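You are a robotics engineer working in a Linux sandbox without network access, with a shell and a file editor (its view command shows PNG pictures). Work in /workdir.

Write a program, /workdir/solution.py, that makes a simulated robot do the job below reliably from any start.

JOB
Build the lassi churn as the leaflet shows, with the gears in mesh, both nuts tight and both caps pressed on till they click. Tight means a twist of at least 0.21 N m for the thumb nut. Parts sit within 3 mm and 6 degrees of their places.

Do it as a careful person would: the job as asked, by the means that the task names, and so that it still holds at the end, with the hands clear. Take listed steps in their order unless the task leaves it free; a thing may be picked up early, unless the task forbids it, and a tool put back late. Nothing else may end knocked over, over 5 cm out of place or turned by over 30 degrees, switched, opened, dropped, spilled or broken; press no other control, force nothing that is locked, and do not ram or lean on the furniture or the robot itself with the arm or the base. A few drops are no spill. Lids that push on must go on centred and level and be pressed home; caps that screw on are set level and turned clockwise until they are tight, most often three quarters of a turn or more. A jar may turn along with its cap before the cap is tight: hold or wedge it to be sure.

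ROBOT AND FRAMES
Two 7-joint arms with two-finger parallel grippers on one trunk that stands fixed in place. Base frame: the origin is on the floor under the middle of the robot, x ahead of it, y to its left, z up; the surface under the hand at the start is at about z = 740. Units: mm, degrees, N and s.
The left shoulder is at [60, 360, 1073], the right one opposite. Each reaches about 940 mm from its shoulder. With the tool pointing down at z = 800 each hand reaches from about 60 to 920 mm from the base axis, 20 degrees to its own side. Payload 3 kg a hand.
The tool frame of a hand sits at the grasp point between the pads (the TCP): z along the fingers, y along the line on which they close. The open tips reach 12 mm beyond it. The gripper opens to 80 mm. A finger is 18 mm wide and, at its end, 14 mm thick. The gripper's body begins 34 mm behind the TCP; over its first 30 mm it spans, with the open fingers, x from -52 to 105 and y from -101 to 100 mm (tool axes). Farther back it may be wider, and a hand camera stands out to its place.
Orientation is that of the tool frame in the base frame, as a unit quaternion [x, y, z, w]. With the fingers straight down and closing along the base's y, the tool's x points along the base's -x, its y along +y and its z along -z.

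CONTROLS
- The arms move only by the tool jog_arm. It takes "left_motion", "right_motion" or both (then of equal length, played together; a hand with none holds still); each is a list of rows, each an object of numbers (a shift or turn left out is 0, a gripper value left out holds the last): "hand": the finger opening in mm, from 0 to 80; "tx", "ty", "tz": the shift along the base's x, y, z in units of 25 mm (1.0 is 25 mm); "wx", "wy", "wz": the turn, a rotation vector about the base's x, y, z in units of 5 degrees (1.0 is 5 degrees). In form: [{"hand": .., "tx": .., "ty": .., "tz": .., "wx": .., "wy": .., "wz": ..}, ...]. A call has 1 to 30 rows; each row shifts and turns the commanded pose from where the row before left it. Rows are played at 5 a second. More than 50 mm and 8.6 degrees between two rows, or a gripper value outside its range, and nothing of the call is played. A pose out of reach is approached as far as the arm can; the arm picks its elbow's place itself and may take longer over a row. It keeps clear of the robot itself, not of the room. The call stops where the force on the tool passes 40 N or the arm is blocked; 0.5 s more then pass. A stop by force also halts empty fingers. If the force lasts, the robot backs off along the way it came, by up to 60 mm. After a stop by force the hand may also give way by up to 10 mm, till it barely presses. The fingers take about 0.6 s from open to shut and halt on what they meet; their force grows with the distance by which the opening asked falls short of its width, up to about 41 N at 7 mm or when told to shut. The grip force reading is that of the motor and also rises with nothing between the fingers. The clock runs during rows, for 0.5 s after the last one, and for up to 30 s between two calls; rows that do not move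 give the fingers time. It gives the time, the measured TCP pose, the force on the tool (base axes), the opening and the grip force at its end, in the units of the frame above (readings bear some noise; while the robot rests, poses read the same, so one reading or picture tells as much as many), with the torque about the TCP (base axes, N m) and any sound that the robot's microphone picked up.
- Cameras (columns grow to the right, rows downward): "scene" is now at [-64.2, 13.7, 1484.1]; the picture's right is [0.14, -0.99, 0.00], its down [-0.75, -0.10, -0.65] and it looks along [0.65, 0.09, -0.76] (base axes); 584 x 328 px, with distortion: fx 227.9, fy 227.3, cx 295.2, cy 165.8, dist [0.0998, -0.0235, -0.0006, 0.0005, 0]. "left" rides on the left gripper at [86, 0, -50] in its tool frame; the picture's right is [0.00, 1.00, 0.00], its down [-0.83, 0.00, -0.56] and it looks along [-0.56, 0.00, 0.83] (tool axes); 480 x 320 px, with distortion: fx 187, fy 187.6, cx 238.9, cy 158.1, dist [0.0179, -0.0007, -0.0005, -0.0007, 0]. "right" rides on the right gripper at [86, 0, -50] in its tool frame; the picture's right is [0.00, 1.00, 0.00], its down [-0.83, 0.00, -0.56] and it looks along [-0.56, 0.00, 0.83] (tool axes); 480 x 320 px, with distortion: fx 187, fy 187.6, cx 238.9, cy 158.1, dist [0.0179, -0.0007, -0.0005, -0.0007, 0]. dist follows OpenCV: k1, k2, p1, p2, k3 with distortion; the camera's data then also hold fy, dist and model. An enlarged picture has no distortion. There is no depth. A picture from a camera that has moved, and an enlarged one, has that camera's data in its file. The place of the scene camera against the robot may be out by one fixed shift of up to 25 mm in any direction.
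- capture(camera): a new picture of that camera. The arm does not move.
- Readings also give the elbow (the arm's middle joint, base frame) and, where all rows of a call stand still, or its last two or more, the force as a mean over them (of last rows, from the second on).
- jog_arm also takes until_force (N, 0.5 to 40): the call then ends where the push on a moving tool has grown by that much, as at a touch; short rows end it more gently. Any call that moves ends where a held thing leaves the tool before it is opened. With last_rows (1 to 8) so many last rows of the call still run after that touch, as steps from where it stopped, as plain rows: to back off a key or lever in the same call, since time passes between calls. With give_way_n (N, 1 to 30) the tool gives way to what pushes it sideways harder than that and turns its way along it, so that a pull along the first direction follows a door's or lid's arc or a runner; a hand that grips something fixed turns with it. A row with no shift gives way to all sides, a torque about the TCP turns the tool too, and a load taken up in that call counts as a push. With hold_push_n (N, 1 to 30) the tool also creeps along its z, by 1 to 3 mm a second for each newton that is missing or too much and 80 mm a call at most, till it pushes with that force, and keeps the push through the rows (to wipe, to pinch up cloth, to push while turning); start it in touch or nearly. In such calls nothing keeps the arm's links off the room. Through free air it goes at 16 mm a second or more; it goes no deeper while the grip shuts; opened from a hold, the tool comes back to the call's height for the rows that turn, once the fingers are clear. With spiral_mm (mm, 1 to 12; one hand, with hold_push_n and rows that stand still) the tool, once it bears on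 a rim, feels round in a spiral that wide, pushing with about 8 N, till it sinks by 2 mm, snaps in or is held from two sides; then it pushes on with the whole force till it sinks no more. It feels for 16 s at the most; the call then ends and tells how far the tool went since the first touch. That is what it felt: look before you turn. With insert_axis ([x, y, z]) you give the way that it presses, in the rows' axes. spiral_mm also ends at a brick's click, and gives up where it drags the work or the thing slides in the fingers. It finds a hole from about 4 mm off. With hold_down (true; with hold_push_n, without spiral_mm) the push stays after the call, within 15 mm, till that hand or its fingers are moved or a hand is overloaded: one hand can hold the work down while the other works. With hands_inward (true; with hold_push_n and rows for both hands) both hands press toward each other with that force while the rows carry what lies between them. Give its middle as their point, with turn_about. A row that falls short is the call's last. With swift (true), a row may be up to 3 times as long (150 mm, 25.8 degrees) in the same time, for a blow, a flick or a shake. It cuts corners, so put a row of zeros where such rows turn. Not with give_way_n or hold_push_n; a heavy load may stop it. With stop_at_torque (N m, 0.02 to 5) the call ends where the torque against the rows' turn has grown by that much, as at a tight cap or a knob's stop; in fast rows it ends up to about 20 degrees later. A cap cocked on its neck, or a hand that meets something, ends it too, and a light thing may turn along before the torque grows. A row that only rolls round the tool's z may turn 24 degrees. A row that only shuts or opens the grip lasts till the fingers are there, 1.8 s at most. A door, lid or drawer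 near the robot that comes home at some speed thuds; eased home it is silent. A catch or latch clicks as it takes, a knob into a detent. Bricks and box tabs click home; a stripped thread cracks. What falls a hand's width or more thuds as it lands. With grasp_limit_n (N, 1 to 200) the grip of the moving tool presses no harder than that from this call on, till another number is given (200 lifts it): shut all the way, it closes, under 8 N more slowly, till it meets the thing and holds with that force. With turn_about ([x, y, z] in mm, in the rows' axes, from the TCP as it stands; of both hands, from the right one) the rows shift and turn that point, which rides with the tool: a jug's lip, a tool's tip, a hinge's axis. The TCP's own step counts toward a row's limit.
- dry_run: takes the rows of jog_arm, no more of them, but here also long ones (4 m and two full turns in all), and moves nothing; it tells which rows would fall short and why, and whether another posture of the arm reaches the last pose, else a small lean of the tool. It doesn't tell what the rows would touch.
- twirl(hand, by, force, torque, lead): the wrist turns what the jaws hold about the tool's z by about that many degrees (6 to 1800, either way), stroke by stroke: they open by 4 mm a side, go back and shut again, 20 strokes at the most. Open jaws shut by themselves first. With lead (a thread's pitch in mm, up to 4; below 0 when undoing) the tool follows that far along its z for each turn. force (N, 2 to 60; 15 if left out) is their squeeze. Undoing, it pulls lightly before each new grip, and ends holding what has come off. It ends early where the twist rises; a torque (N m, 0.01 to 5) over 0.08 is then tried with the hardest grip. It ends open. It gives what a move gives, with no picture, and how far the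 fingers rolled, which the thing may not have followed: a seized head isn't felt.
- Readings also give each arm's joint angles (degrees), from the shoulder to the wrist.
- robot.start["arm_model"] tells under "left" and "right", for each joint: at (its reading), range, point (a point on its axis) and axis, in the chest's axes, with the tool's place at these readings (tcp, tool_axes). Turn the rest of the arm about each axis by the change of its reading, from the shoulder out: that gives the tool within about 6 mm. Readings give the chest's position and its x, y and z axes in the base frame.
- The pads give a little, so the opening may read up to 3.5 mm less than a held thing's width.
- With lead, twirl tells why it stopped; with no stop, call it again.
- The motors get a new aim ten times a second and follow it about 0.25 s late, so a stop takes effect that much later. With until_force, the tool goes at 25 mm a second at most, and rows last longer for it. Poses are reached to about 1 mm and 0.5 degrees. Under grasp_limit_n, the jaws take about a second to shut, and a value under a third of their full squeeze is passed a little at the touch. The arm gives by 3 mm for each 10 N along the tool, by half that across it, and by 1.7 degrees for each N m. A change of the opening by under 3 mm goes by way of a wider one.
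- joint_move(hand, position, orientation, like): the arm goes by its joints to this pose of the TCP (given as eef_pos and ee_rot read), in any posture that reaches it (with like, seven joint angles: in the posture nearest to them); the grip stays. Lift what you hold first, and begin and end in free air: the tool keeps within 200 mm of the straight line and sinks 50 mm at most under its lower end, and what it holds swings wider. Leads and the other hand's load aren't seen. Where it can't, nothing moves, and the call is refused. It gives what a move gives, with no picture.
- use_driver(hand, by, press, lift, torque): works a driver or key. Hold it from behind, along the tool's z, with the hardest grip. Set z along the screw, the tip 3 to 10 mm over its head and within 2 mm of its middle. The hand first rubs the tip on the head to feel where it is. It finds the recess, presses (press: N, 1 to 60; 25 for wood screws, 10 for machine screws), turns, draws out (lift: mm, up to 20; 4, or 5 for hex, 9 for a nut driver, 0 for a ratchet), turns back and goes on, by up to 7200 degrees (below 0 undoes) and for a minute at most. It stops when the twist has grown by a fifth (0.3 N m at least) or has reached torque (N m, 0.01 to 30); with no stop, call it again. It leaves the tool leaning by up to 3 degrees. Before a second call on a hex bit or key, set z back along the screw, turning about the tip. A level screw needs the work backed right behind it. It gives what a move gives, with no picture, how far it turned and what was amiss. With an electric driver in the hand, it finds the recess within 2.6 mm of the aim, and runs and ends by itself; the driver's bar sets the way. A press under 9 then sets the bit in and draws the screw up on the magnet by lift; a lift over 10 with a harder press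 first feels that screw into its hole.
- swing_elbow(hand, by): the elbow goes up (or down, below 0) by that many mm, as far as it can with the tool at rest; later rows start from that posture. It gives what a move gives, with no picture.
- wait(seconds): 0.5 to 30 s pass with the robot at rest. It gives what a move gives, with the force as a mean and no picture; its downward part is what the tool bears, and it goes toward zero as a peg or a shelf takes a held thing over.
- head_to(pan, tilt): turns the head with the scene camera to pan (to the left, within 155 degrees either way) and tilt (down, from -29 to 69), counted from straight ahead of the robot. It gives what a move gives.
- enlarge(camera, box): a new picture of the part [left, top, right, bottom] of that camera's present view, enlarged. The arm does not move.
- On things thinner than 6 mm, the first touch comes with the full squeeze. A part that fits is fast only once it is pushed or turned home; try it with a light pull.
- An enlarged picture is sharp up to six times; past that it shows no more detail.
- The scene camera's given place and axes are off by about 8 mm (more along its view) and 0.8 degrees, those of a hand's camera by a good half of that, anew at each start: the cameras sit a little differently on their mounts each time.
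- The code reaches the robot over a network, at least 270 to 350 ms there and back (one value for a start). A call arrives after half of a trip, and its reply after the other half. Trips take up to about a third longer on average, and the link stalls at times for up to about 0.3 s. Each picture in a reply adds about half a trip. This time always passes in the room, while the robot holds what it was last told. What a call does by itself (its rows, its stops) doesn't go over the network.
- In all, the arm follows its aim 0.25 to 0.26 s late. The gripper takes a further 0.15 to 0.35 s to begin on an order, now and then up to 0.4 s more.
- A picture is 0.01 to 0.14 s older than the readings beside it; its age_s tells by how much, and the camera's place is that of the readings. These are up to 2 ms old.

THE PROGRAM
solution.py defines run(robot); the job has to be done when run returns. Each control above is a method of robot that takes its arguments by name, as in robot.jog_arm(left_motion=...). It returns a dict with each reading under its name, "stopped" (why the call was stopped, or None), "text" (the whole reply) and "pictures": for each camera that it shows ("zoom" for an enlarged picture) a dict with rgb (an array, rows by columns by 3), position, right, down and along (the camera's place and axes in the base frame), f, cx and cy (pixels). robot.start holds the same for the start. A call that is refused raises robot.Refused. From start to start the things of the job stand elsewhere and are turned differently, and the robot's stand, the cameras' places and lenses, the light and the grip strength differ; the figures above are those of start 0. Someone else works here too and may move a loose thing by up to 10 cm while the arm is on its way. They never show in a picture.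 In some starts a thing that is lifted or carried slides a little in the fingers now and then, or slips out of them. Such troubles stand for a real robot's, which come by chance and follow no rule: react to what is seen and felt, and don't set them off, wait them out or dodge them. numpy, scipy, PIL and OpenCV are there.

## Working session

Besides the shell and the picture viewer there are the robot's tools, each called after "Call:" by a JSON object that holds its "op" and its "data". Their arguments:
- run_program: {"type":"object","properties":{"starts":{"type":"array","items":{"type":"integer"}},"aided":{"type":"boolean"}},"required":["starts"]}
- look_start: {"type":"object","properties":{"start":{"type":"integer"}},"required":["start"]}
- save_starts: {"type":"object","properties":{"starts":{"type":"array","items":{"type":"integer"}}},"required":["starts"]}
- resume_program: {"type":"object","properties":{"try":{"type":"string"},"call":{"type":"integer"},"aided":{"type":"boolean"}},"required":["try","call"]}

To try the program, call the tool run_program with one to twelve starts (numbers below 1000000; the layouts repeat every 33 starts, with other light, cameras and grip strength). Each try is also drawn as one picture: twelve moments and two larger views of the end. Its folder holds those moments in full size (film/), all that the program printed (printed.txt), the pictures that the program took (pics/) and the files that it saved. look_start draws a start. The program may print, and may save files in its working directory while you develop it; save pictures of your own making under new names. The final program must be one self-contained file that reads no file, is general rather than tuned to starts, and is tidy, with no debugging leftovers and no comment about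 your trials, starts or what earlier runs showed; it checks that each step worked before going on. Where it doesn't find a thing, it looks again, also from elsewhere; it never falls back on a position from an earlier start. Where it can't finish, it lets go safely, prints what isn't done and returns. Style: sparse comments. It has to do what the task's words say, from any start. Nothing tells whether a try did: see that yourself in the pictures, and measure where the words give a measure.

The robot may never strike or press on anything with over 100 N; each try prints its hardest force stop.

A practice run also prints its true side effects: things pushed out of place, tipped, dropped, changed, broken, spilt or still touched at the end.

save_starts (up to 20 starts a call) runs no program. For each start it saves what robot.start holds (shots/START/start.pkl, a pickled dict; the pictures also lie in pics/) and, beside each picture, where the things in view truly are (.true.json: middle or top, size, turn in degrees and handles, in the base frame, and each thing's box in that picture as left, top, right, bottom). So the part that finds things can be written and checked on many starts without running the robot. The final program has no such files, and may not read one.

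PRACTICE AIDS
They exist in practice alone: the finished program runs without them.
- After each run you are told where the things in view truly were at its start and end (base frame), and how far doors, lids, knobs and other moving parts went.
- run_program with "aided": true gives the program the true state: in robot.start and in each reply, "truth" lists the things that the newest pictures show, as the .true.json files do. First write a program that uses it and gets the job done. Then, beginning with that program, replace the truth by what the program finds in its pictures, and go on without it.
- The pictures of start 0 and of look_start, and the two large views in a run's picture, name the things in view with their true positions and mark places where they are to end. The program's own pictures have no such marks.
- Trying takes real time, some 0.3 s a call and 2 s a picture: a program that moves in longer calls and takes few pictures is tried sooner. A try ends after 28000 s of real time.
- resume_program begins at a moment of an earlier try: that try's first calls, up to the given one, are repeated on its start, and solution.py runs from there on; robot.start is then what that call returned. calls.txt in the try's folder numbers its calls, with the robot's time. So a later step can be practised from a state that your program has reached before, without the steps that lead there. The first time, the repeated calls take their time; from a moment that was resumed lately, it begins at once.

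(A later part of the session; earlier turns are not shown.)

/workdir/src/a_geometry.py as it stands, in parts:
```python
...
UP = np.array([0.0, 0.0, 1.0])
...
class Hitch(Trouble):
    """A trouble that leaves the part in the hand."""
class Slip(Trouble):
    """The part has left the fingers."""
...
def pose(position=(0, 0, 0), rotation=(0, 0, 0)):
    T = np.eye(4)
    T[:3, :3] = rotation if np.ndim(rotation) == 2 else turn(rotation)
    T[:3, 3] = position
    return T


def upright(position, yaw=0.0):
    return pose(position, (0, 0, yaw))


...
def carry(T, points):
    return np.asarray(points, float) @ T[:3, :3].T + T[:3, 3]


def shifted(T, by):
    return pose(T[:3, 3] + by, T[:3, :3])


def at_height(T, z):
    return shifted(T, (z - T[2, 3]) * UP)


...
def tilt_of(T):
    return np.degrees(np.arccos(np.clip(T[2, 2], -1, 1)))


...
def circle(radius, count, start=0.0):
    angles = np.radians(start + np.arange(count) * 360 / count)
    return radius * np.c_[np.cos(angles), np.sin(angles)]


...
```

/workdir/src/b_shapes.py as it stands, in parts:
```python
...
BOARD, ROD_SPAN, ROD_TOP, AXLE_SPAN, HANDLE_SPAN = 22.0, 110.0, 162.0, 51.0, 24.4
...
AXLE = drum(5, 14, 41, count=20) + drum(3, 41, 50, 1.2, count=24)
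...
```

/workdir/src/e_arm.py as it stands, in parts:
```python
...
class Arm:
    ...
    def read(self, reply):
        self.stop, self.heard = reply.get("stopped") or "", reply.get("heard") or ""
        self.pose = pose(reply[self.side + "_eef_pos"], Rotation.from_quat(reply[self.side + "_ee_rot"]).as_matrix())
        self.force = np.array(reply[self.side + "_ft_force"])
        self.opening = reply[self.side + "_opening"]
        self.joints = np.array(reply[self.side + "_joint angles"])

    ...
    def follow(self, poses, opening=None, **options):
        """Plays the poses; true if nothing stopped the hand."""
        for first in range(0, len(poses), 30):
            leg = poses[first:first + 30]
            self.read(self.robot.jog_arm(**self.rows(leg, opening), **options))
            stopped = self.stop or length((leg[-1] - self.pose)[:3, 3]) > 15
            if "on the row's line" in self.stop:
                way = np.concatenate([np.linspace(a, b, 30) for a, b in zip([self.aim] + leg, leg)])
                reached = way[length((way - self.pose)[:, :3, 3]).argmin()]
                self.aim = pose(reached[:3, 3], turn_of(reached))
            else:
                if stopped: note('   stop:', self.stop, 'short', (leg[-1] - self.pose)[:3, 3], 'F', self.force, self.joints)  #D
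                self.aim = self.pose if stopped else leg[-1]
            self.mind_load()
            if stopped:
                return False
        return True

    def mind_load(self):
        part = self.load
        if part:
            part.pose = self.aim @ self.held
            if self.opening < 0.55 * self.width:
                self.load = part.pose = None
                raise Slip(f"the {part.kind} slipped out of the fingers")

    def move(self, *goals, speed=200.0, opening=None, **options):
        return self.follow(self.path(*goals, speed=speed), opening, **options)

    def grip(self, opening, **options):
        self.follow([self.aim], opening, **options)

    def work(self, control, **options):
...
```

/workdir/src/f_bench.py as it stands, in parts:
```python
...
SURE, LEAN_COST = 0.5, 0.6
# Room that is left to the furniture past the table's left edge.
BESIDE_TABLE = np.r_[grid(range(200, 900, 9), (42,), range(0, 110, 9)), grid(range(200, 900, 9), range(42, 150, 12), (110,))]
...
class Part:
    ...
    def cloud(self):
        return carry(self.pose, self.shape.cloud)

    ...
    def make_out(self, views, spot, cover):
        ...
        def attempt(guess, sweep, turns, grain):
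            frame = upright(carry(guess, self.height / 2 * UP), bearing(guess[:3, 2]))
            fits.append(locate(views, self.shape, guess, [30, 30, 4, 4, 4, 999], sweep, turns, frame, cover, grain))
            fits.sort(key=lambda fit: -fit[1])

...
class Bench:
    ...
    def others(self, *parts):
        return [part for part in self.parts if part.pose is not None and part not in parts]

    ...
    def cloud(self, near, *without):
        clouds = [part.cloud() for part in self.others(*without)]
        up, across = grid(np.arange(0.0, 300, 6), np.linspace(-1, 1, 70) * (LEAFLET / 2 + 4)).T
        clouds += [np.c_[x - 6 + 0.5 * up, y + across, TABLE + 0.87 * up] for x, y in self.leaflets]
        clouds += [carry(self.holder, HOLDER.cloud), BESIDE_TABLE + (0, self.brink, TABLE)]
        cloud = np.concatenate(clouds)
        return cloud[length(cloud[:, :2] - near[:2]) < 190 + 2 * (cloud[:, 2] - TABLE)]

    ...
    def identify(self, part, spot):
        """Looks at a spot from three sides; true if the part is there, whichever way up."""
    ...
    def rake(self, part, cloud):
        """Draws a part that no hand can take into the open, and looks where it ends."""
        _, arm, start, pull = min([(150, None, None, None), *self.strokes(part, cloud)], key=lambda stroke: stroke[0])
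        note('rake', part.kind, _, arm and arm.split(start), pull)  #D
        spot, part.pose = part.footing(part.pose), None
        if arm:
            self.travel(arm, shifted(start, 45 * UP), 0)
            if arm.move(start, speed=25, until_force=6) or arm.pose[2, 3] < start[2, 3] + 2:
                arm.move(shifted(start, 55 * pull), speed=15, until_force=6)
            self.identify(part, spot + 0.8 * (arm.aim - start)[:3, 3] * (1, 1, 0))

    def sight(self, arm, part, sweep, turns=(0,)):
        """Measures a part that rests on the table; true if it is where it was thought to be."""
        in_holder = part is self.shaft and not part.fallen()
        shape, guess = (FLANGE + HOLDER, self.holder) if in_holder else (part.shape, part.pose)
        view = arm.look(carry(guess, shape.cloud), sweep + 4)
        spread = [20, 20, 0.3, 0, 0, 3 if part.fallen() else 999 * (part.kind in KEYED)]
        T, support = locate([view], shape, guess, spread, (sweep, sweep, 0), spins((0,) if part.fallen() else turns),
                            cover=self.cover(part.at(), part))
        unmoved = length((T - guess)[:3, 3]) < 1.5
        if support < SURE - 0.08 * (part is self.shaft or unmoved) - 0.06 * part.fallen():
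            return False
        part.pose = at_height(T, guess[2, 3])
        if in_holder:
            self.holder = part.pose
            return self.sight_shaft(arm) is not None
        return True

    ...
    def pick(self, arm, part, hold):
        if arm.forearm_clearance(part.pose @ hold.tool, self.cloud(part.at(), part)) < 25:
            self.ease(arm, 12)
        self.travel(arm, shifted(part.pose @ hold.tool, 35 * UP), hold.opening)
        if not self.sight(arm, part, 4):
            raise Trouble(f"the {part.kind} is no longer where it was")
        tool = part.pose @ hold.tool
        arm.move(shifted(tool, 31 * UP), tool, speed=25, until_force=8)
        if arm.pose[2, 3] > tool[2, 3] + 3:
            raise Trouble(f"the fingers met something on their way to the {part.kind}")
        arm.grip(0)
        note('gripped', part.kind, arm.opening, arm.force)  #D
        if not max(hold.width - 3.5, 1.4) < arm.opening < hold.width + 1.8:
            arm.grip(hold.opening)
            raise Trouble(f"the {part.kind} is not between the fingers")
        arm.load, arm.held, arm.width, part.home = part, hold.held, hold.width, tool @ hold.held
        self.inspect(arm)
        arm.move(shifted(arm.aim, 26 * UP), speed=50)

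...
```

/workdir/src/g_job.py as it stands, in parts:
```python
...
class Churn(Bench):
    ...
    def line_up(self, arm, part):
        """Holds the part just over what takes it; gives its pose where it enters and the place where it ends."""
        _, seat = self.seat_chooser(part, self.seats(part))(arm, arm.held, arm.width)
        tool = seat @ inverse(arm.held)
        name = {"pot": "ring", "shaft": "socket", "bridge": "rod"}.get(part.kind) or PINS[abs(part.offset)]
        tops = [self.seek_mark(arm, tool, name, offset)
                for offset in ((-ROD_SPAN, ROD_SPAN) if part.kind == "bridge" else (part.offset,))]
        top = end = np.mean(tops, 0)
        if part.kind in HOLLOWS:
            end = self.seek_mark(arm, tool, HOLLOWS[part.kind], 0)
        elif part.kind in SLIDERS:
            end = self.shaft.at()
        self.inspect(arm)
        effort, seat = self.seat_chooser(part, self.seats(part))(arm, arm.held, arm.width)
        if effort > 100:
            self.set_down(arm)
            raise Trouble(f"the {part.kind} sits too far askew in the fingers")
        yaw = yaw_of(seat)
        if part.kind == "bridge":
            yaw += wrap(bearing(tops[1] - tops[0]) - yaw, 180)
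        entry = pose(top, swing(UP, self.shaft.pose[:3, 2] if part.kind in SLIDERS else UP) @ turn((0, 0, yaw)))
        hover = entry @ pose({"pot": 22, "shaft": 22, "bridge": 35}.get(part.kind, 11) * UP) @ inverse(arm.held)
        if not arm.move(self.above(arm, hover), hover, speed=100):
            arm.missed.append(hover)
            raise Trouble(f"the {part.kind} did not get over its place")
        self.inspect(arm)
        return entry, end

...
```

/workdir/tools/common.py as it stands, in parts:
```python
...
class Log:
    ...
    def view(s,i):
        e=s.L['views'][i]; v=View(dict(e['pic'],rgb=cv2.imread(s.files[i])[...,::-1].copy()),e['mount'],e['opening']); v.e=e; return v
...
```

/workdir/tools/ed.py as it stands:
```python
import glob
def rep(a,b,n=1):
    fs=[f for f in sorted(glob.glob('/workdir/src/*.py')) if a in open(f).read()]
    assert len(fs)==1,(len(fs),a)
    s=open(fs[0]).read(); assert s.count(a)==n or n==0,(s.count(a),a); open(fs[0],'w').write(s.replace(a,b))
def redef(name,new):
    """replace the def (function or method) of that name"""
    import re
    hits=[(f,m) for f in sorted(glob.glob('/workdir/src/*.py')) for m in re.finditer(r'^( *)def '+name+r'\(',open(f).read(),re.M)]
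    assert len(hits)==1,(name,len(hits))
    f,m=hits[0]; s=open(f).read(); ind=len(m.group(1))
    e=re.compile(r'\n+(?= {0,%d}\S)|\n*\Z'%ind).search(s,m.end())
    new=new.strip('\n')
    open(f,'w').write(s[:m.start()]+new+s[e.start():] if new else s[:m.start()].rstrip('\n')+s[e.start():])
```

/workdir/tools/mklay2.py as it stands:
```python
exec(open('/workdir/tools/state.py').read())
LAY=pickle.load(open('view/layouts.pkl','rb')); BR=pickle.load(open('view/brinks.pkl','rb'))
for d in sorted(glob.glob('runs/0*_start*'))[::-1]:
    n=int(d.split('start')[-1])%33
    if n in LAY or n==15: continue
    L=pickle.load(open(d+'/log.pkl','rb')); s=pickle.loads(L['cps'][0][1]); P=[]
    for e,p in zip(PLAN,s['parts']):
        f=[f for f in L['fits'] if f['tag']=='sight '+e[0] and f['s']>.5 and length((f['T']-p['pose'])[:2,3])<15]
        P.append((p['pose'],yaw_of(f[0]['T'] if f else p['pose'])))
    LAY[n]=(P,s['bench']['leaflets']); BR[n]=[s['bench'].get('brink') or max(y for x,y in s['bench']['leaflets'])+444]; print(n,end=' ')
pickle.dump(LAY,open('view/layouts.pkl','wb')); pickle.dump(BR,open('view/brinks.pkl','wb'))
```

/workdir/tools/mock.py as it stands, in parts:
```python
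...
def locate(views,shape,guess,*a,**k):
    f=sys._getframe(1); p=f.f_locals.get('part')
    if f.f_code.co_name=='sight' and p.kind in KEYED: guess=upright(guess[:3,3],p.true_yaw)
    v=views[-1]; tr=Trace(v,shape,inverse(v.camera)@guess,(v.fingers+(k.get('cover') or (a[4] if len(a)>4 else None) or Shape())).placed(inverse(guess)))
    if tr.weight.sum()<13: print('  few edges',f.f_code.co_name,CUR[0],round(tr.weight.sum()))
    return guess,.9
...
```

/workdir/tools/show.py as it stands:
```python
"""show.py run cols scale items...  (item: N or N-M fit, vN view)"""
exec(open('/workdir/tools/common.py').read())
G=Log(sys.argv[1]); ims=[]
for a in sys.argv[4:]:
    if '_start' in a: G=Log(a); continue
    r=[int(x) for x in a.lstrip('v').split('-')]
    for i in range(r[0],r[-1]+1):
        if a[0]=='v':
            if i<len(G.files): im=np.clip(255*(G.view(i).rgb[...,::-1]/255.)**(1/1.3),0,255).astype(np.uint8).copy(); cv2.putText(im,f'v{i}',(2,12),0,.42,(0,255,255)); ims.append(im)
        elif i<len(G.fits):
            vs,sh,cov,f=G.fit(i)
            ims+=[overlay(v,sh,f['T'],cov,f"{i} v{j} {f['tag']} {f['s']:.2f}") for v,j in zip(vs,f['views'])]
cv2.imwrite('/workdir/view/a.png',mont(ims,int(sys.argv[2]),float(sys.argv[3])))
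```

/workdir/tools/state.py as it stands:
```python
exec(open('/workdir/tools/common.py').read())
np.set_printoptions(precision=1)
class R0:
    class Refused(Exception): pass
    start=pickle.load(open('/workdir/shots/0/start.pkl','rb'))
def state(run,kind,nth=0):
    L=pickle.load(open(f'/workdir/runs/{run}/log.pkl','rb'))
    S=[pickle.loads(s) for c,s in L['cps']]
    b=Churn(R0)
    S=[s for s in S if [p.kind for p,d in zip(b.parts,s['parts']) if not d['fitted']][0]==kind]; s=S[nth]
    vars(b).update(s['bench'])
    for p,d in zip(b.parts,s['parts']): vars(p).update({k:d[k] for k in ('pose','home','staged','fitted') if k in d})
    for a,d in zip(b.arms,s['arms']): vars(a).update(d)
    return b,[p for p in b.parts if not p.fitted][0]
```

```bash
cd /workdir && tools/n 025_start60 443 62 | cut -c1-150; echo; tools/n 025_start60 240 14; echo; tools/n 025_start29 262 10; sed -n '/^\[267 /,/^\[268/p' runs/025_start29/notes.txt | head -5; tools/n 025_start29 297 10
```

```text
[443 1203s] fit146 confirm blue cap [607.7 27. 917.3] 29.2 tilt 0.7 d [ 0.1 -0.1 0.3] 0.96
[443 1203s] === checkpoint ['red cap']
[443 1203s] grasp red cap right [ 598.5 -171.5 755. 0. 0. 90. ] 18 40 (0, 0, 0, 0) 9.7
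[445 1208s] fit147 sight red cap [ 599.3 -171.3 740. ] 0.0 tilt 0.0 d [ 0.8 0.2 -0. ] 0.97
[445 1208s] grasp red cap right [ 599.3 -171.3 755. 0. 0. 90. ] 18 40 (0, 0, 0, 0) 9.7
[447 1214s] fit148 sight red cap [ 599.8 -170.3 739.8] 0.0 tilt 0.0 d [ 0.5 1. -0.2] 0.95
[449 1218s] gripped red cap 17.1 [0.4 0. 0. ]
[450 1218s] fit149 inspect red cap [ 598.4 -170.6 740.6] 0.2 tilt 1.3 d [ 0. -0.6 -1.7] 0.91
[450 1218s] held red cap [ 0.3 -0. 1.7] [-0. 1.3 0. ] 0.91 17.1
[452 1224s] reply jog_arm {'heard': 'thud'}
[452 1224s] stop: stopped in row 14 (right hand): the held thing left the tool; the commanded pose is now the measured one short [ 5.2 112.4 -0.1] F [
[452 1224s] TROUBLE the red cap slipped out of the fingers
[472 1254s] candidate red cap [ 592.5 -173. ] 1.38
[475 1263s] unwind right [-18. -0.5 42.6 124.5 0.2 55.8 60.3]
[476 1265s] unwound [-18. -0.3 42.6 124.5 0. 55.7 60.3]
[477 1268s] unwind right [-26.8 -1.7 26.8 118.7 0.8 63. -0.7]
[478 1269s] unwound [ -2.4 -1.7 2.4 118.7 -0.1 63.1 -0.1]
[482 1276s] fit150 attempt [ 597.3 -173.3 741.7] -10.2 tilt 0.8 d [ 4.8 -0.3 1.7] 0.92
[482 1276s] fit151 attempt [ 590.8 -179.3 747.2] 139.7 tilt 89.9 d [ -1.7 -13.4 -1.7] 0.31
[482 1276s] fit152 attempt [ 597. -173.5 753.3] -1.4 tilt 177.8 d [ 4.5 -0.5 -0.9] 0.85
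[482 1276s] fit153 attempt [ 603.3 -170.7 747.6] 119.1 tilt 89.3 d [10.8 9.4 -1.2] 0.35
[482 1276s] made out red cap [ 597.2 -173.4 741.6] 1 [(1, 0.92), (178, 0.85), (89, 0.35), (90, 0.31)]
[482 1276s] grasp red cap right [ 597.3 -173.3 755. 0. 0. 79.8] 18 40 (0, 0, 0, 0) 10.9
[484 1282s] fit154 sight red cap [ 597.2 -173.1 740. ] -10.2 tilt 0.0 d [-0.1 0.2 0. ] 0.96
[484 1282s] grasp red cap right [ 597.2 -173.1 755. 0. 0. 89.8] 18 40 (0, 0, 0, 0) 10.9
[486 1289s] fit155 sight red cap [ 597.4 -171.1 740.1] -10.2 tilt 0.0 d [0.2 2. 0.1] 0.88
[488 1293s] gripped red cap 16.7 [ 0.2 0.7 -1.1]
[489 1293s] fit156 inspect red cap [ 596.4 -173. 742.4] -10.2 tilt 1.2 d [ 0.1 -3.4 2.9] 0.89
[489 1293s] held red cap [ 3.1 -0.2 -2.9] [-0.1 1.2 0. ] 0.89 16.7
[492 1300s] fit157 sight_mark axle [609.2 79.1 924. ] 0.0 tilt 0.0 d [-0. 1.2 0. ] 0.86
[493 1300s] fit158 inspect red cap [608.1 120.4 977. ] -6.8 tilt 0.7 d [-0.1 -0.3 0.3] 0.95
[493 1300s] held red cap [ 0.2 0.1 -0.2] [-0. 0.7 0.2] 0.95 16.7
[495 1303s] fit159 inspect red cap [610. 79. 937.1] -6.9 tilt 0.3 d [-0. -0.4 0.2] 0.86
[495 1303s] held red cap [ 0.3 0.1 -0.2] [0. 0.1 0.1] 0.86 16.7
[496 1307s] lowered red cap 179 [-0.5 1.5 8. ] [0.3 0.2 1.3] True
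[498 1310s] lowered red cap 179 [-1. 2. 7.9] [-0.5 0.6 0.4] True
[500 1311s] fit160 inspect red cap [610.7 80.1 930.7] -6.9 tilt 0.3 d [-0. 0.1 -0.1] 0.88
[500 1311s] held red cap [-0.1 0. 0.1] [ 0.1 -0. 0. ] 0.88 16.7
[501 1314s] lowered red cap 179 [-0.5 0.9 7.8] [-0.2 0.1 0.5] True
[503 1317s] lowered red cap 179 [0.5 0.7 7.9] [-0.3 0.4 1.2] True
[505 1320s] lowered red cap 179 [0.1 0.6 7.9] [-0.2 -0.1 0.8] True
[507 1323s] lowered red cap 179 [0.2 0.5 7.8] [ 0.4 -0.6 0.9] True
[509 1327s] lowered red cap 179 [0.2 1.7 7.7] [-0.3 -1. 1.4] True
[511 1328s] fit161 inspect red cap [610.8 79.9 930.1] -7.0 tilt 0.3 d [-0. 0.1 -0.1] 0.84
[511 1328s] held red cap [-0.1 0. 0.1] [ 0. -0. 0.1] 0.84 16.7
[512 1330s] lowered red cap 179 [-0.1 0.3 7.8] [-0.4 0.7 1.2] True
[514 1334s] lowered red cap 179 [0.3 0.6 7.8] [0.2 0.7 1.6] True
[516 1337s] lowered red cap 179 [-0.4 1.1 7.8] [-0.2 0.4 0.9] True
[518 1341s] lowered red cap 179 [-1. 0.3 7.9] [-0.1 -0.1 0.5] True
[520 1344s] lowered red cap 179 [-0.1 0.1 7.6] [-0.2 0. 0.4] True
[522 1345s] fit162 inspect red cap [607.5 76.9 930.3] -7.0 tilt 0.2 d [ 0. -0.2 0.1] 0.84
[522 1345s] held red cap [ 0.2 0. -0.1] [0. 0.1 0. ] 0.84 16.7
[523 1348s] lowered red cap 179 [ 0.1 -0.3 7.7] [1.3 0.6 1.2] True
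[525 1351s] lowered red cap 179 [0. 0.9 7.9] [-0.2 -0.4 1.7] True
[526 1352s] TROUBLE the red cap does not go into its place
[527 1354s] set down red cap [440. 212. 741.] 0 [439.1 215.5 752.8 2. 0.5 105.2] 1.3
[529 1358s] fit163 inspect red cap [440. 212.3 774.9] 4.9 tilt 0.2 d [-0.1 0.5 -0.3] 0.96
[529 1358s] held red cap [-0.5 -0. 0.3] [-0. 0.1 -0.1] 0.96 16.7
[530 1363s] lowered red cap 1 [-1. 1.6 1.5] [-0.3 -0.4 0.2] True
[532 1366s] grasp red cap right [440. 212. 756. 0. 0. 104.8] 18 40 (0, 0, 0, 0) 17.9
[534 1370s] fit164 sight red cap [438.1 212.9 741. ] 4.8 tilt 0.0 d [-1.9 0.9 0. ] 0.98
[534 1370s] grasp red cap right [438.1 212.9 756. 0. 0. 104.8] 18 40 (0, 0, 0, 0) 18.0

[241 479s] fit79 confirm pillar [606. -81.6 761.3] -7.4 tilt 0.3 d [ 1.1 -0.6 -0.7] 0.81
[241 479s] === checkpoint ['bridge']
[241 479s] grasp bridge right [832.6 -3.7 775.2 17. -17. 45. ] 10 32 (0, 24, 0, 310) 102.8
[244 493s] fit80 sight bridge [838.5 -55.4 740. ] -85.4 tilt 0.0 d [ 1.5 -0.9 -0. ] 0.86
[244 493s] grasp bridge right [ 842.6 -106.3 774.4 5. -10.9 24.6] 10 32 (0, 12, 0, 110) 49.4
[246 498s] fit81 sight bridge [839. -54.8 739.9] -85.3 tilt 0.0 d [ 0.5 0.7 -0.1] 0.67
[248 502s] gripped bridge 0.0 [-0.8 -0.3 -0.4]
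[249 503s] TROUBLE the bridge is not between the fingers
[250 507s] grasp bridge right [ 843.2 -105.6 774.4 5. -10.9 24.7] 10 32 (0, 12, 0, 110) 49.6
[252 510s] fit82 sight bridge [838.4 -54.8 739.9] 94.7 tilt 0.0 d [-0.5 0. -0.1] 0.86
[252 510s] grasp bridge right [834.3 -3.9 775.2 16.9 -17.1 44.7] 10 32 (0, 24, 0, 310) 105.8
[253 513s] unwind right [ 24.2 54.2 -13.2 48.7 13.4 66.1 -11.4]
[254 514s] unwound [17.3 53.1 0.8 49.4 0.9 65.6 -7.3]
[256 518s] fit83 sight bridge [838.9 -54.5 739.8] 94.7 tilt 0.0 d [ 0.4 0.3 -0.2] 0.76

[262 674s] fit92 sight nut [575.9 -73.6 740. ] 0.0 tilt 0.0 d [-0.1 0.4 0. ] 0.89
[262 674s] grasp nut right [575.9 -73.6 755.5 0. 0. 70. ] 28 50 (0, 0, 0, 0) 4.4
[263 676s] unwind right [ 12.2 11.4 17.6 113.9 -4.1 55.3 -38.3]
[264 678s] unwound [ 28.2 10.9 0.8 113.9 -0.1 55.3 -41.1]
[266 681s] fit93 sight nut [575.8 -73.4 740.2] 0.0 tilt 0.0 d [-0. 0.2 0.2] 0.88
[267 684s] TROUBLE the fingers met something on their way to the nut
[268 689s] grasp nut right [575.8 -73.4 755.5 0. 0. 70. ] 28 50 (0, 0, 0, 0) 4.5
[270 691s] fit94 sight nut [575.9 -73.7 740. ] 0.0 tilt 0.0 d [ 0.1 -0.2 0. ] 0.89
[270 691s] grasp nut right [575.9 -73.7 755.5 0. 0. 70. ] 28 50 (0, 0, 0, 0) 4.3
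[272 696s] fit95 sight nut [576. -73.4 740.2] 0.0 tilt 0.0 d [0.1 0.2 0.2] 0.87
[267 684s] TROUBLE the fingers met something on their way to the nut
[268 689s] grasp nut right [575.8 -73.4 755.5   0.    0.   70. ] 28 50 (0, 0, 0, 0)  4.5
[297 756s] TROUBLE the fingers met something on their way to the nut
[298 760s] grasp nut right [576.2 -73.2 755.5 0. 0. 70. ] 28 50 (0, 0, 0, 0) 4.7
[300 763s] fit104 sight nut [575.8 -73.6 740. ] 0.0 tilt 0.0 d [-0.4 -0.5 0. ] 0.89
[300 763s] grasp nut right [575.8 -73.6 755.5 0. 0. 70. ] 28 50 (0, 0, 0, 0) 4.3
[302 767s] fit105 sight nut [575.9 -73.5 740.3] 0.0 tilt 0.0 d [0. 0.1 0.3] 0.88
[304 772s] gripped nut 27.3 [-0.5 0. 5.8]
[305 772s] fit106 inspect nut [576.8 -74.2 741.1] -0.4 tilt 0.8 d [-0.6 -1.4 -2.4] 0.89
[305 772s] held nut [1.3 0.1 2.4] [-0. 0.9 0. ] 0.89 27.3
[308 778s] fit107 sight_mark rod [405.5 225.6 902. ] 0.0 tilt 0.0 d [-0.3 -0.3 -0. ] 0.82
[309 778s] fit108 inspect nut [404.8 287.5 947.4] 33.1 tilt 0.4 d [-0.1 0.4 -0.2] 0.87
```

```bash
cd /workdir && cat tools/rep.py; python3 - <<'E'
import pickle,glob,numpy as np
L=pickle.load(open('runs/025_start58/log.pkl','rb'))
for c,n,kw,r in L['replies']:
    if 234<=c<=239 or 200<=c<=203: print(c,n,kw,r['clock'],r['left_eef_pos'],r['left_opening'],r['left_gripper_force'],r['left_ft_force'],r['left_wrist_torque'],r.get('heard'),(r['stopped'] or '')[:60])
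import re
print()
for d in sorted(glob.glob('runs/01[6-9]_start*')+glob.glob('runs/02*_start*')):
    L=pickle.load(open(d+'/log.pkl','rb')); R={c:r for c,n,kw,r in L['replies']}
    for l in L['notes']:
        m=re.match(r'\[(\d+) .*TROUBLE the (.*) slipped',l)
        if m:
            c=int(m.group(1)); r=R[c]; s=min(('left','right'),key=lambda s:r[s+'_opening']+100*(abs(np.subtract(r[s+'_eef_pos'],R[c-1][s+'_eef_pos'])).max()<1))
            print(d[5:].replace('start',''),c,m.group(2),R[c-1][s+'_opening'],r[s+'_opening'],'L'*('left the tool' in (r['stopped'] or '')),'T'*bool(r.get('heard')),end=' | ')
E
sed -n '/^def \|^SHAPES/,$p' src/b_shapes.py | tail -110
```

```text
import pickle,sys
L=pickle.load(open(f'/workdir/runs/{sys.argv[1]}/log.pkl','rb'))
a,b=int(sys.argv[2]),int(sys.argv[3])
for c,n,kw,r in L['replies']:
    if a<=c<=b:
        print(c,n,kw,{k:v for k,v in r.items() if k!='text' and (len(sys.argv)<5 or not k.startswith(('left' if sys.argv[4]=='right' else 'right'))) and not any(x in k for x in('chest','head','elbow','joint','ee_rot'))})
        return lathe([(0, low), (radius, low), (radius, high), (0, high)], **style) + body
    inner = radius - bevel
    return lathe([(0, low), (inner, low), (radius, low + bevel), (radius, high - bevel), (inner, high), (0, high)],
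                 **{"crease": 0.2, **style}) + body


def contour(corners, z, spacing=1.5, crease=0.6):
    """An outline on a face that looks up, such as the mouth of a bore."""
    edges = []
    for a, b in zip(corners, np.roll(corners, -1, 0)):
        edges += line([*a, z], [*b, z], UP, UP, crease, spacing)
    return Shape(edges)


def hexagon(across_flats):
    return circle(across_flats / np.sqrt(3), 6, 30)


def mouth(radius, z, crease=0.6):
    return contour(circle(radius * 1.008, 24), z, 10, crease)


def underside(shape):
    return shape.placed(pose(rotation=(180, 0, 0)))


def bore(radius, height, crease=0.6):
    return mouth(radius, height, crease) + underside(mouth(radius, 0, crease))


def keyway(height):
    return contour(hexagon(11.5), height) + underside(contour(hexagon(11.5), 0))


def tooth(root, waist, tip):
    return prism([(root, -2), (waist, -2.1), (tip, -0.7), (tip, 0.7), (waist, 2.1), (root, 2)], 0, 9.4, 3)


def open_pads():
    strokes = [((8.8, 1.5, 9.66), (8.8, 8, 9.66)), ((8.8, 9.55, -5), (8.8, 9.55, 8)),
               ((8.8, 14.43, -4), (8.8, 14.43, 8)), ((7, 8.1, -6), (-7, 8.1, -6)),
               ((-7.76, 1, -6), (-7.76, 7.5, -6)), ((8.8, 10, -5.88), (8.8, 13.5, -5.88)),
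               ((-5, -0.14, -6), (-7.7, -0.14, -6))]
    pad = Shape([edge for a, b in strokes for edge in line(a, b, (1, 0, -1), (1, 0, -1), 1, 0.7)])
    pad = pad.placed(pose((0, 40, 0)))
    return pad + pad.placed(np.diag([1.0, -1, 1, 1]))


@lru_cache(None)
def fingers(opening):
    tip = solid(rectangle(-9.6, 9.6, -0.6, 16), -8, 12.8)
    shank = solid(rectangle(-11, 11, 8, 27), -36, -6)
    return (tip + shank).placed(pose((0, opening / 2, 0))).repeated(2)


BOARD, ROD_SPAN, ROD_TOP, AXLE_SPAN, HANDLE_SPAN = 22.0, 110.0, 162.0, 51.0, 24.4
ROD = drum(4, BOARD, ROD_TOP, 1.0, count=20, spacing=6)
RING = lathe([(55.65, BOARD), (55.65, 27.6), (52.73, 27.6), (50.7, 24.5)], 90, 9, 0.8)
HOLDER = drum(25, -4, 17.5, 0, count=48, spacing=4, crease=0.2)
FLANGE = contour(circle(7.8, 48), 22, 10, 1.0) + solid(circle(4.8, 12), 22, 149)
SHAFT_TIP = lathe([(3, 149), (3, 157.3), (1.6, 159), (0, 159)], 24, 1.0) + solid(circle(3, 12), 149, 158)
SHAFT_BAR = prism(hexagon(8), 22, 149, 3.0, 0.6) + SHAFT_TIP
POT_WALL = solid(rectangle(48.1, 49, -9.9, 9.9), 0, 87.8).repeated(16)
CAP = (lathe([(0, 0), (8.95, 0), (8.95, 11.8), (0, 14.5)], crease=0.3) + solid(circle(8.8, 20), 0, 11)
       + underside(mouth(3.5, 0, 1.0)))
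SOCKET = mouth(9, 23, 1.0) + mouth(6, 23, 1.0) + POT_WALL
AXLE = drum(5, 14, 41, count=20) + drum(3, 41, 50, 1.2, count=24)
HANDLE = (lathe([(4.9, 9.6), (4.9, 22), (8.9, 27.2), (8.9, 49.5), (5.8, 53.8), (0, 53.8)], crease=0.2)
          + solid(circle(4.7, 12), 9.6, 27) + solid(circle(8.6, 20), 27, 50))
SHAPES = {
    "base": prism(rectangle(-134.8, 134.8, -67.3, 67.3), 0, 19.5, 6, 0.1) + RING + ROD.placed(pose((ROD_SPAN, 0, 0))).repeated(2),
    "pot": lathe([(50, 6), (50, 88), (48, 88), (48, 6)], 90, 8, 1.0) + POT_WALL,
    "shaft": (drum(3, 0, 19, count=16) + drum(7.8, 19, 22, 0, count=48, crease=1.0)
              + drum(4.3, 22, 149, 0, count=16, spacing=4, crease=0) + SHAFT_TIP),
    "wheel": drum(11, 0, 18, 0) + keyway(18) + prism(rectangle(9, 33.8, -1.8, 1.8), 0.4, 8.6).repeated(6),
    "spacer": drum(10, 0, 12) + bore(6.1, 12, 0.3),
    "lid": drum(54, 0, 9, 0, count=90, crease=0.8) + drum(15, 9, 22) + mouth(7.2, 22, 0.2),
    "pillar": drum(14, 0, 112, spacing=4) + bore(6, 112, 0.3),
    "bridge": (prism(rectangle(-128, 128, -18, 18), 0, 14, 4) + mouth(9, 14, 1.0)
               + mouth(4.8, 14, 1.0).placed(pose((ROD_SPAN, 0, 0))).repeated(2) + AXLE.placed(pose((AXLE_SPAN, 0, 0)))),
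    "nut": drum(14, 4, 15) + drum(9, 0, 4) + bore(5.1, 15),
    "bush": drum(11.5, 11, 19) + drum(8.5, 0, 11) + bore(6, 19, 0.3),
    "collar": drum(12, 0, 8) + bore(6, 8, 0.3),
    "pinion": drum(11.15, 0, 19.9, 0) + keyway(19.9) + tooth(10, 14.2, 17.5).repeated(10),
    "crank": (drum(32.3, 0, 9.6, 0, count=24) + drum(11, 9.6, 19.8, 0) + mouth(6.6, 19.8)
              + tooth(31.5, 35.5, 38.5).repeated(24, 7.5) + HANDLE.placed(pose((HANDLE_SPAN, 0, 0)))),
    "blue cap": CAP,
    "red cap": CAP,
}


class Mark:
    """The top of a pin or the mouth of a hollow, at a height in its owner's shape and at a level in the churn."""

    def __init__(self, owner, shape, height, level):
        self.owner, self.shape, self.level = owner, shape.placed(pose(-height * UP)), level


MARKS = {
    "ring": Mark("base", RING, 27.6, 27.6),
    "socket": Mark("pot", SOCKET, 23, 45),
    "rim": Mark("pot", SHAPES["pot"].above(80), 88, 110),
    "shaft": Mark("shaft", SHAFT_BAR.above(120), 159, 185),
    "rod": Mark("base", ROD.above(140), ROD_TOP, ROD_TOP),
    "hole": Mark("bridge", mouth(9, 14, 1.0), 14, 148),
    "axle": Mark("bridge", AXLE.above(25), 50, 184),
}
PINS = {0: "shaft", AXLE_SPAN: "axle", ROD_SPAN: "rod"}

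Traceback (most recent call last):
  File "<stdin>", line 4, in <module>
KeyError: 'clock'
```

```bash
cd /workdir && python3 - <<'E'
import pickle,glob,numpy as np
L=pickle.load(open('runs/025_start58/log.pkl','rb'))
for c,n,kw,r in L['replies']:
    if (234<=c<=239 or 200<=c<=203) and 'clock' in r: print(c,n,kw,r['clock'],r['left_eef_pos'],r['left_opening'],r['left_gripper_force'],r['left_ft_force'],r['left_wrist_torque'],r.get('heard'),(r['stopped'] or '')[:60])
import re
print()
for d in sorted(glob.glob('runs/01[6-9]_start*')+glob.glob('runs/02*_start*')):
    L=pickle.load(open(d+'/log.pkl','rb')); R={c:r for c,n,kw,r in L['replies'] if 'left_opening' in r}
    for l in L['notes']:
        m=re.match(r'\[(\d+) .*TROUBLE the (.*) slipped',l)
        if m and int(m.group(1)) in R:
            c=int(m.group(1)); r=R[c]; q=R[max(k for k in R if k<c)]; s=min(('left','right'),key=lambda s:r[s+'_opening']+100*(abs(np.subtract(r[s+'_eef_pos'],q[s+'_eef_pos'])).max()<1))
            print(d[5:].replace('start',''),c,m.group(2),q[s+'_opening'],r[s+'_opening'],round(r[s+'_eef_pos'][2]),'L'*('left the tool' in (r['stopped'] or '')),'T'*bool(r.get('heard')),end=' | ')
E
```

```text
201 jog_arm {} 396.2 [762.6, 7.0, 799.3] 9.8 37.0 [-0.5, 1.5, -1.5] [-0.03, 0.02, -0.02] None 
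202 jog_arm {} 399.3 [691.7, -4.0, 984.1] 0.0 28.6 [0.2, -0.6, 1.4] [0.02, -0.01, -0.01] thud stopped in row 11 (left hand): the held thing left the tool;
203 jog_arm {} 404.4 [331.1, 562.6, 1081.1] 0.0 28.5 [-0.9, 0.4, 0.7] [0.0, 0.01, -0.02] None 
234 jog_arm {} 463.8 [764.3, 2.1, 773.4] 9.6 36.8 [-0.2, -0.3, -0.4] [-0.05, 0.01, 0.01] None 
236 jog_arm {} 465.9 [765.1, 1.8, 799.3] 12.7 0.1 [-0.6, 0.7, -0.3] [0.01, -0.01, -0.02] None 
237 jog_arm {} 470.3 [499.0, -28.8, 982.6] 4.6 37.4 [-0.5, -0.4, -1.2] [0.0, 0.05, -0.01] None 
238 jog_arm {} 475.0 [331.8, 559.7, 1084.7] 4.6 36.4 [-0.6, -1.0, -0.5] [-0.02, -0.02, 0.01] None 
239 jog_arm {} 478.9 [370.7, 440.3, 1080.8] 79.8 0.1 [-0.1, -0.6, 0.2] [0.0, 0.0, -0.01] thud 

016_13 198 bridge 9.5 0.0 987 L  | 016_42 102 spacer 19.0 0.2 964 L T | 016_42 282 nut 27.1 0.0 965 L  | 017_4 226 nut 27.2 0.1 911 L T | 017_7 152 nut 26.7 0.0 782   | 019_1 147 lid 28.8 0.0 788 L  | 019_1 244 bridge 28.0 0.0 784 L  | 019_11 108 spacer 19.2 0.1 967 L T | 019_11 198 lid 28.5 0.0 975 L  | 019_11 335 nut 26.7 0.0 964 L T | 019_16 228 pillar 27.4 0.1 876   | 019_42 50 pot 3.8 0.0 845 L  | 019_42 315 nut 26.4 0.0 783   | Traceback (most recent call last):
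  File "<stdin>", line 8, in <module>
FileNotFoundError: [Errno 2] No such file or directory: 'runs/020_start12/log.pkl'
```

```bash
cd /workdir && grep -H 'made out' runs/01[6-9]*/notes.txt runs/02*/notes.txt | grep -E 'cap|nut|bush|pinion|wheel' | grep -E '\((0|1|2|3|17[0-9]|180), 0\.[5-9][0-9]*\), \(' | sed 's/runs.//; s/_start/_/; s/.notes.txt:/ /; s/ [0-9]*s\] made out//; s/\[ *[0-9.-]* *[0-9.-]* *[0-9.-]* *\]//' | cut -c1-110; grep -h 'gripped shaft' runs/02*/notes.txt | awk '{print $5}' | sort | uniq -c | tr '\n' ' '; python3 tools/show.py 025_start60 3 0.9 150 152
```

```text
019_1 [512 blue cap  1 [(1, 0.91), (91, 0.32), (179, 0.66), (91, 0.4)]
019_11 [362 nut  0 [(0, 0.93), (90, 0.2), (174, 0.32), (88, 0.22)]
019_42 [342 nut  0 [(0, 0.93), (90, 0.21), (176, 0.29), (88, 0.24)]
022_14 [601 red cap  178 [(1, 0.92), (88, 0.39), (178, 0.92), (88, 0.39)]
022_14 [679 red cap  1 [(1, 0.91), (93, 0.36), (179, 0.67), (89, 0.33)]
022_2 [497 red cap  1 [(1, 0.97), (91, 0.36), (178, 0.66), (89, 0.37)]
022_4 [354 nut  0 [(0, 0.93), (88, 0.24), (175, 0.29), (88, 0.33)]
022_4 [572 pinion  0 [(0, 0.74), (90, 0.15), (118, 0.15), (180, 0.4), (116, 0.16), (88, 0.18)]
022_4 [685 blue cap  179 [(1, 0.66), (89, 0.28), (179, 0.88), (90, 0.32)]
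022_4 [721 blue cap  1 [(1, 0.94), (89, 0.3), (179, 0.68), (87, 0.36)]
022_4 [780 red cap  1 [(1, 0.93), (88, 0.31), (178, 0.87), (88, 0.37)]
023_35 [208 wheel  0 [(0, 0.9), (180, 0.37), (157, 0.23), (156, 0.21), (90, 0.14), (91, 0.14)]
024_20 [288 nut  0 [(0, 0.93), (88, 0.31), (177, 0.29), (89, 0.25)]
024_21 [347 nut  0 [(0, 0.91), (88, 0.29), (178, 0.27), (88, 0.25)]
024_25 [331 bush  1 [(1, 0.79), (74, 0.33), (177, 0.3), (89, 0.3), (87, 0.26), (74, 0.22)]
024_25 [361 bush  1 [(1, 0.8), (177, 0.33), (75, 0.32), (90, 0.31), (87, 0.26), (74, 0.23)]
024_25 [389 bush  1 [(1, 0.78), (178, 0.32), (76, 0.31), (88, 0.29), (88, 0.27), (75, 0.22)]
024_25 [421 bush  1 [(1, 0.8), (71, 0.33), (177, 0.3), (89, 0.28), (89, 0.24), (74, 0.22)]
024_25 [449 bush  1 [(1, 0.78), (177, 0.33), (76, 0.29), (88, 0.28), (88, 0.26), (74, 0.21)]
024_25 [479 bush  1 [(1, 0.8), (177, 0.32), (77, 0.32), (89, 0.3), (87, 0.28), (75, 0.22)]
024_25 [509 bush  1 [(1, 0.78), (89, 0.31), (177, 0.31), (72, 0.28), (90, 0.27), (75, 0.2)]
024_26 [149 wheel  0 [(0, 0.9), (179, 0.44), (155, 0.25), (157, 0.25), (90, 0.14), (89, 0.12)]
025_48 [309 nut  1 [(1, 0.91), (89, 0.34), (177, 0.27), (90, 0.26)]
025_48 [421 pinion  0 [(0, 0.76), (180, 0.41), (117, 0.19), (118, 0.18), (90, 0.16), (88, 0.14)]
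025_60 [159 wheel  0 [(0, 0.9), (178, 0.3), (157, 0.24), (159, 0.23), (89, 0.14), (91, 0.13)]
025_60 [482 red cap  1 [(1, 0.92), (178, 0.85), (89, 0.35), (90, 0.31)]
      1 7.1       1 7.2       1 7.3       4 7.4       5 7.5       5 7.6       4 7.7       6 7.8       3 7.9       5 8.0       9 8.1       6 8.2       4 8.3       3 8.4       2 8.5       4 8.6       3 8.7       1 8.8       1 9.0 
```

View /workdir/view/a.png

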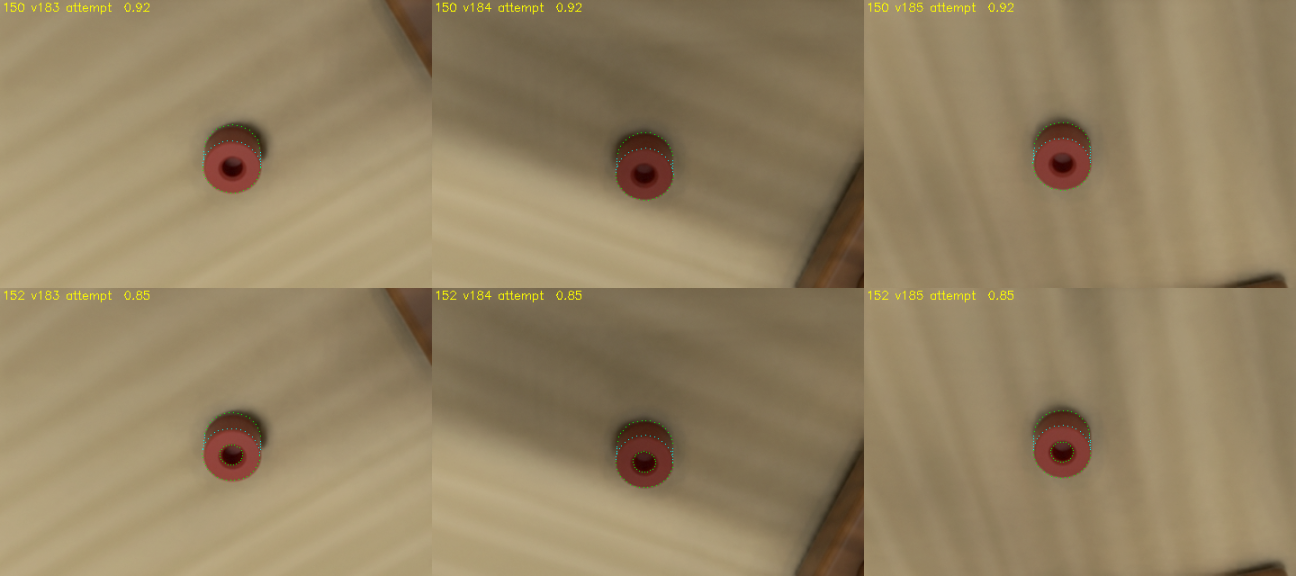

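```bash
cd /workdir && sed -n 1,112p src/b_shapes.py
```

```text
# ---------------------------------------------------------------- shapes

class Shape:
    """Edge samples (point, tangent, the two face normals, weight as a crease) and convex solids."""

    def __init__(self, edges=(), solids=()):
        self.edges = np.array(edges, float).reshape(-1, 13)
        self.solids = list(solids)

    def __add__(self, other):
        return Shape(np.r_[self.edges, other.edges], self.solids + other.solids)

    def placed(self, T):
        edges = self.edges.copy()
        edges[:, :12] = (edges[:, :12].reshape(-1, 3) @ T[:3, :3].T).reshape(-1, 12)
        edges[:, :3] += T[:3, 3]
        back = np.linalg.inv(T)
        return Shape(edges, [planes @ back for planes in self.solids])

    def repeated(self, count, start=0.0):
        copies = (self.placed(upright((0, 0, 0), start + 360 * k / count)) for k in range(count))
        return sum(copies, Shape())

    def blank(self):
        return Shape((), self.solids)

    @cached_property
    def cloud(self):
        points = self.edges[:, :3]
        return points[np.unique(np.round(points / [4, 4, 1]), axis=0, return_index=True)[1]]

    def above(self, height):
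        return Shape(self.edges[self.edges[:, 2] > height], self.solids)

    def hides(self, eye, points):
        hidden = np.zeros(len(points), bool)
        for planes in self.solids:
            near = planes[:, :3] @ eye + planes[:, 3]
            slope = (points - eye) @ planes[:, :3].T + 1e-9
            cut = -near / slope
            enters = np.where(slope < 0, cut, 0).max(1, initial=0)
            leaves = np.where(slope > 0, cut, 1).min(1, initial=1)
            hidden |= enters < leaves
        return hidden

    def outline(self, eye, cover=None):
        """Points, tangents and weights of the edges that show from the eye."""
        sight = eye - self.edges[:, :3]
        first = (self.edges[:, 6:9] * sight).sum(1) > 0
        second = (self.edges[:, 9:12] * sight).sum(1) > 0
        weight = np.where(first != second, 1.0, first * self.edges[:, 12])
        edges, weight = self.edges[weight > 0], weight[weight > 0]
        shown = ~self.hides(eye, edges[:, :3])
        if cover is not None:
            shown &= ~cover.hides(eye, edges[:, :3])
        return edges[shown, :3], edges[shown, 3:6], weight[shown]


def solid(corners, low, high, inset=0.15):
    corners = np.asarray(corners, float)
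    side = unit(np.roll(corners, -1, 0) - corners)
    normals = np.c_[side[:, 1], -side[:, 0]]
    walls = np.c_[normals, np.zeros(len(corners)), inset - (normals * corners).sum(1)]
    return Shape((), [np.r_[walls, [[0, 0, 1, inset - high], [0, 0, -1, inset + low]]]])


def rectangle(x0, x1, y0, y1):
    return [(x0, y0), (x1, y0), (x1, y1), (x0, y1)]


def line(a, b, first, second, crease, spacing):
    a, b = np.array(a, float), np.array(b, float)
    count = max(1, round(length(b - a) / spacing))
    return [np.r_[a + (b - a) * (k + 0.5) / count, unit(b - a), first, second, crease] for k in range(count)]


def prism(corners, low, high, spacing=2.0, crease=0.4):
    corners = np.asarray(corners, float)
    body = solid(corners, low, high)
    normals = body.solids[0][:len(corners), :3]
    edges = []
    for k, (a, b) in enumerate(zip(corners, np.roll(corners, -1, 0))):
        edges += line([*a, low], [*b, low], normals[k], -UP, crease, spacing)
        edges += line([*a, high], [*b, high], normals[k], UP, crease, spacing)
        edges += line([*a, low], [*a, high], normals[k], normals[k - 1], crease, spacing)
    return Shape(edges) + body


def lathe(profile, count=40, spacing=2.0, crease=0.4):
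    """The edges of a turned surface; the profile (radius, height) runs up the outside, then inward."""
    profile = np.array(profile, float)
    slope = unit(np.diff(profile, axis=0))
    edges = []

    def normal(k, angle):
        return heading(angle) * slope[k, 1] - UP * slope[k, 0]

    for angle in np.arange(count) * 360 / count:
        points = profile[:, :1] * heading(angle) + profile[:, 1:] * UP
        for k in range(len(slope)):
            if k:
                edges.append(np.r_[points[k], heading(angle + 90), normal(k - 1, angle), normal(k, angle), crease])
            if profile[k + 1, 1] - profile[k, 1] > 2.5:
                sides = normal(k, angle - 180 / count), normal(k, angle + 180 / count)
                edges += line(points[k], points[k + 1], *sides, 0, spacing)
    return Shape(edges)


def drum(radius, low, high, bevel=0.6, **style):
    body = solid(circle(radius, 20), low, high, 0.15 + bevel / 2)
    if not bevel:
        return lathe([(0, low), (radius, low), (radius, high), (0, high)], **style) + body
```

```bash
cd /workdir && python3 - <<'E'
exec(open('tools/ed.py').read())
rep('''        clouds = [part.cloud() for part in self.others(*without)]
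''','''        clouds = [part.cloud() for part in self.others(*without)]
        clouds += [carry(part.pose, LEEWAY[part.kind]) for part in self.others(*without) if part.kind in LEEWAY and not part.fitted]
''')
rep('''# Room that is left to the furniture''','''# Room that is left to a handle or an axle whose side cannot be told from afar.
LEEWAY = {"crank": np.c_[np.r_[circle(32, 24), circle(18, 12)], np.full(36, 54)], "bridge": AXLE.cloud - (AXLE_SPAN, 0, 0)}
# Room that is left to the furniture''')
rep('''            fits.append(locate(views, self.shape, guess, [30, 30, 4, 4, 4, 999], sweep, turns, frame, cover, grain))
''','''            T, support = locate(views, self.shape, guess, [30, 30, 4, 4, 4, 999], sweep, turns, frame, cover, grain)
            # A cap has the same outline either way up, so a fit that also finds its hole is favoured.
            fits.append((T, support * (1.2 if "cap" in self.kind and tilt_of(T) > 160 else 1)))
''')
rep('''        part.pose = at_height(T, guess[2, 3])
        if in_holder:''','''        if part.kind == "bridge":
            T = max(T, T @ upright((0, 0, 0), 180),
                    key=lambda way: locate([view], AXLE, way @ pose((AXLE_SPAN, 0, 0)), [1, 1, 1, 0, 0, 0], (1, 1, 0))[1])
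        part.pose = at_height(T, guess[2, 3])
        if in_holder:''')
rep('''        if arm.pose[2, 3] > tool[2, 3] + 3:
''','''        if arm.pose[2, 3] > tool[2, 3] + 3:
            arm.missed.append(tool)
''')
rep('''            self.identify(part, spot + 0.8 * (arm.aim - start)[:3, 3] * (1, 1, 0))
''','''            self.identify(part, spot + 0.8 * (arm.aim - start)[:3, 3] * (1, 1, 0))
        for arm in self.arms:
            arm.missed.clear()
''')
rep('''        arm.move(shifted(arm.aim, 26 * UP), speed=50)''','''        arm.move(shifted(arm.aim, 35 * UP), speed=50)''')
redef('mind_load','''
    def mind_load(self):
        part = self.load
        if not part:
            return
        if self.opening < 1.3:
            self.load = part.pose = None
            raise Slip(f"the {part.kind} slipped out of the fingers")
        part.pose = self.aim @ self.held
        if self.opening < 6.2 < self.width:
            self.held = shifted(self.held, (8 - carry(self.held, part.shape.cloud)[:, 2].min()) * UP)
            self.width = self.opening
            raise Hitch(f"the {part.kind} has slid down to its tip")
''')
E
cat > /tmp/a.py <<'E'
exec(open('/workdir/tools/state.py').read())
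out=[]
for d in sorted(glob.glob('runs/02[45]_start*')):
    L=Log(d)
    for i,f in enumerate(L.fits):
        if f['tag']=='sight bridge' and f['s']>.5:
            v=L.view(f['views'][0]); T=f['T']
            out.append([round(float(locate([v],AXLE,w@pose((AXLE_SPAN,0,0)),[1,1,1,0,0,0],(1,1,0))[1]),2) for w in (T,T@upright((0,0,0),180))])
print(out)
E
python3 /tmp/a.py; sed -i "s/ or n==15: continue/ or '017_' in d: continue/" tools/mklay2.py; python3 tools/mklay2.py
```

```text
[[0.68, 0.04], [0.53, 0.01], [0.48, 0.14], [0.61, 0.0], [0.58, 0.02], [0.55, 0.07], [0.7, 0.07], [0.59, 0.02], [0.68, 0.03], [0.65, 0.07], [0.54, 0.01], [0.59, 0.11], [0.66, 0.25], [0.53, 0.02], [0.54, 0.04], [0.59, 0.05], [0.64, 0.08], [0.67, 0.03], [0.49, 0.0], [0.7, 0.04], [0.45, 0.09], [0.53, 0.06], [0.69, 0.14], [0.55, 0.03], [0.61, 0.12], [0.54, 0.02], [0.63, 0.2], [0.67, 0.05], [0.65, 0.34], [0.61, 0.03], [0.62, 0.07], [0.58, 0.1], [0.64, 0.05], [0.74, 0.1], [0.65, 0.09], [0.0, 0.72], [0.09, 0.63], [0.65, 0.08], [0.52, 0.0]]
15 32 31 30 29 28 
```

```bash
cd /workdir && cat > tools/mockall <<'E'
#!/bin/bash
cd /workdir; export OMP_NUM_THREADS=1; python3 tools/mock.py $(seq 0 2 32) > /tmp/m1 2>&1 & python3 tools/mock.py $(seq 1 2 32) > /tmp/m2 2>&1; wait; cat /tmp/m1 /tmp/m2 | sed 's/  */ /g' | awk '/^start/{printf "\n%s:",$2; next} /^ grasp/{if($NF>50) printf " %s %s%s;",$2,$NF,/STAGE/?"S":""; next} /^ set down/{next} /^ time/{$1=$2=$3=$4=$5=$6=""} {printf " %s",$0}' | sed 's/  */ /g'
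E
time tools/mockall
```

```text
0: few edges <lambda> bridge 7 
2: collar/hand:6
4: 
6: 
8: crank 56.6S; 
10: 
12: bridge/hand:6 collar/hand:3
14: 
16: 
18: few edges <lambda> bridge 7 
20: 
22: pot 51.4S; pillar 51.9S; pot/load:8
24: bridge/hand:6
26: bridge/hand:6
28: few edges <lambda> bridge 0 
30: bush 120.1S; bridge/hand:6 bush/hand:3
32: nut 68.7; bridge/hand:6 nut/hand:2
1: few edges <lambda> bridge 0 few edges <lambda> bridge 0 bridge/hand:5 collar/hand:4
3: bridge/hand:6
5: pinion 105.8S; 
7: bridge/hand:6
9: few edges <lambda> bridge 3 collar 116.2S; red 51.2; collar/hand:5
11: bridge/hand:6
13: spacer/hand:7 wheel/fold:-6
15: 
17: 
19: blue 66.6S; bridge/hand:6
21: pillar 54.2S; 
23: wheel/fold:-2 bridge/hand:6
25: bush/arm:9 bush/hand:6
27: few edges <lambda> bridge 0 bridge 101.9; few edges <lambda> bridge 12 bridge/hand:4
29: bridge/hand:6
31: wheel/fold:-5
real	6m2.718s
user	11m39.718s
sys	0m4.306s
```

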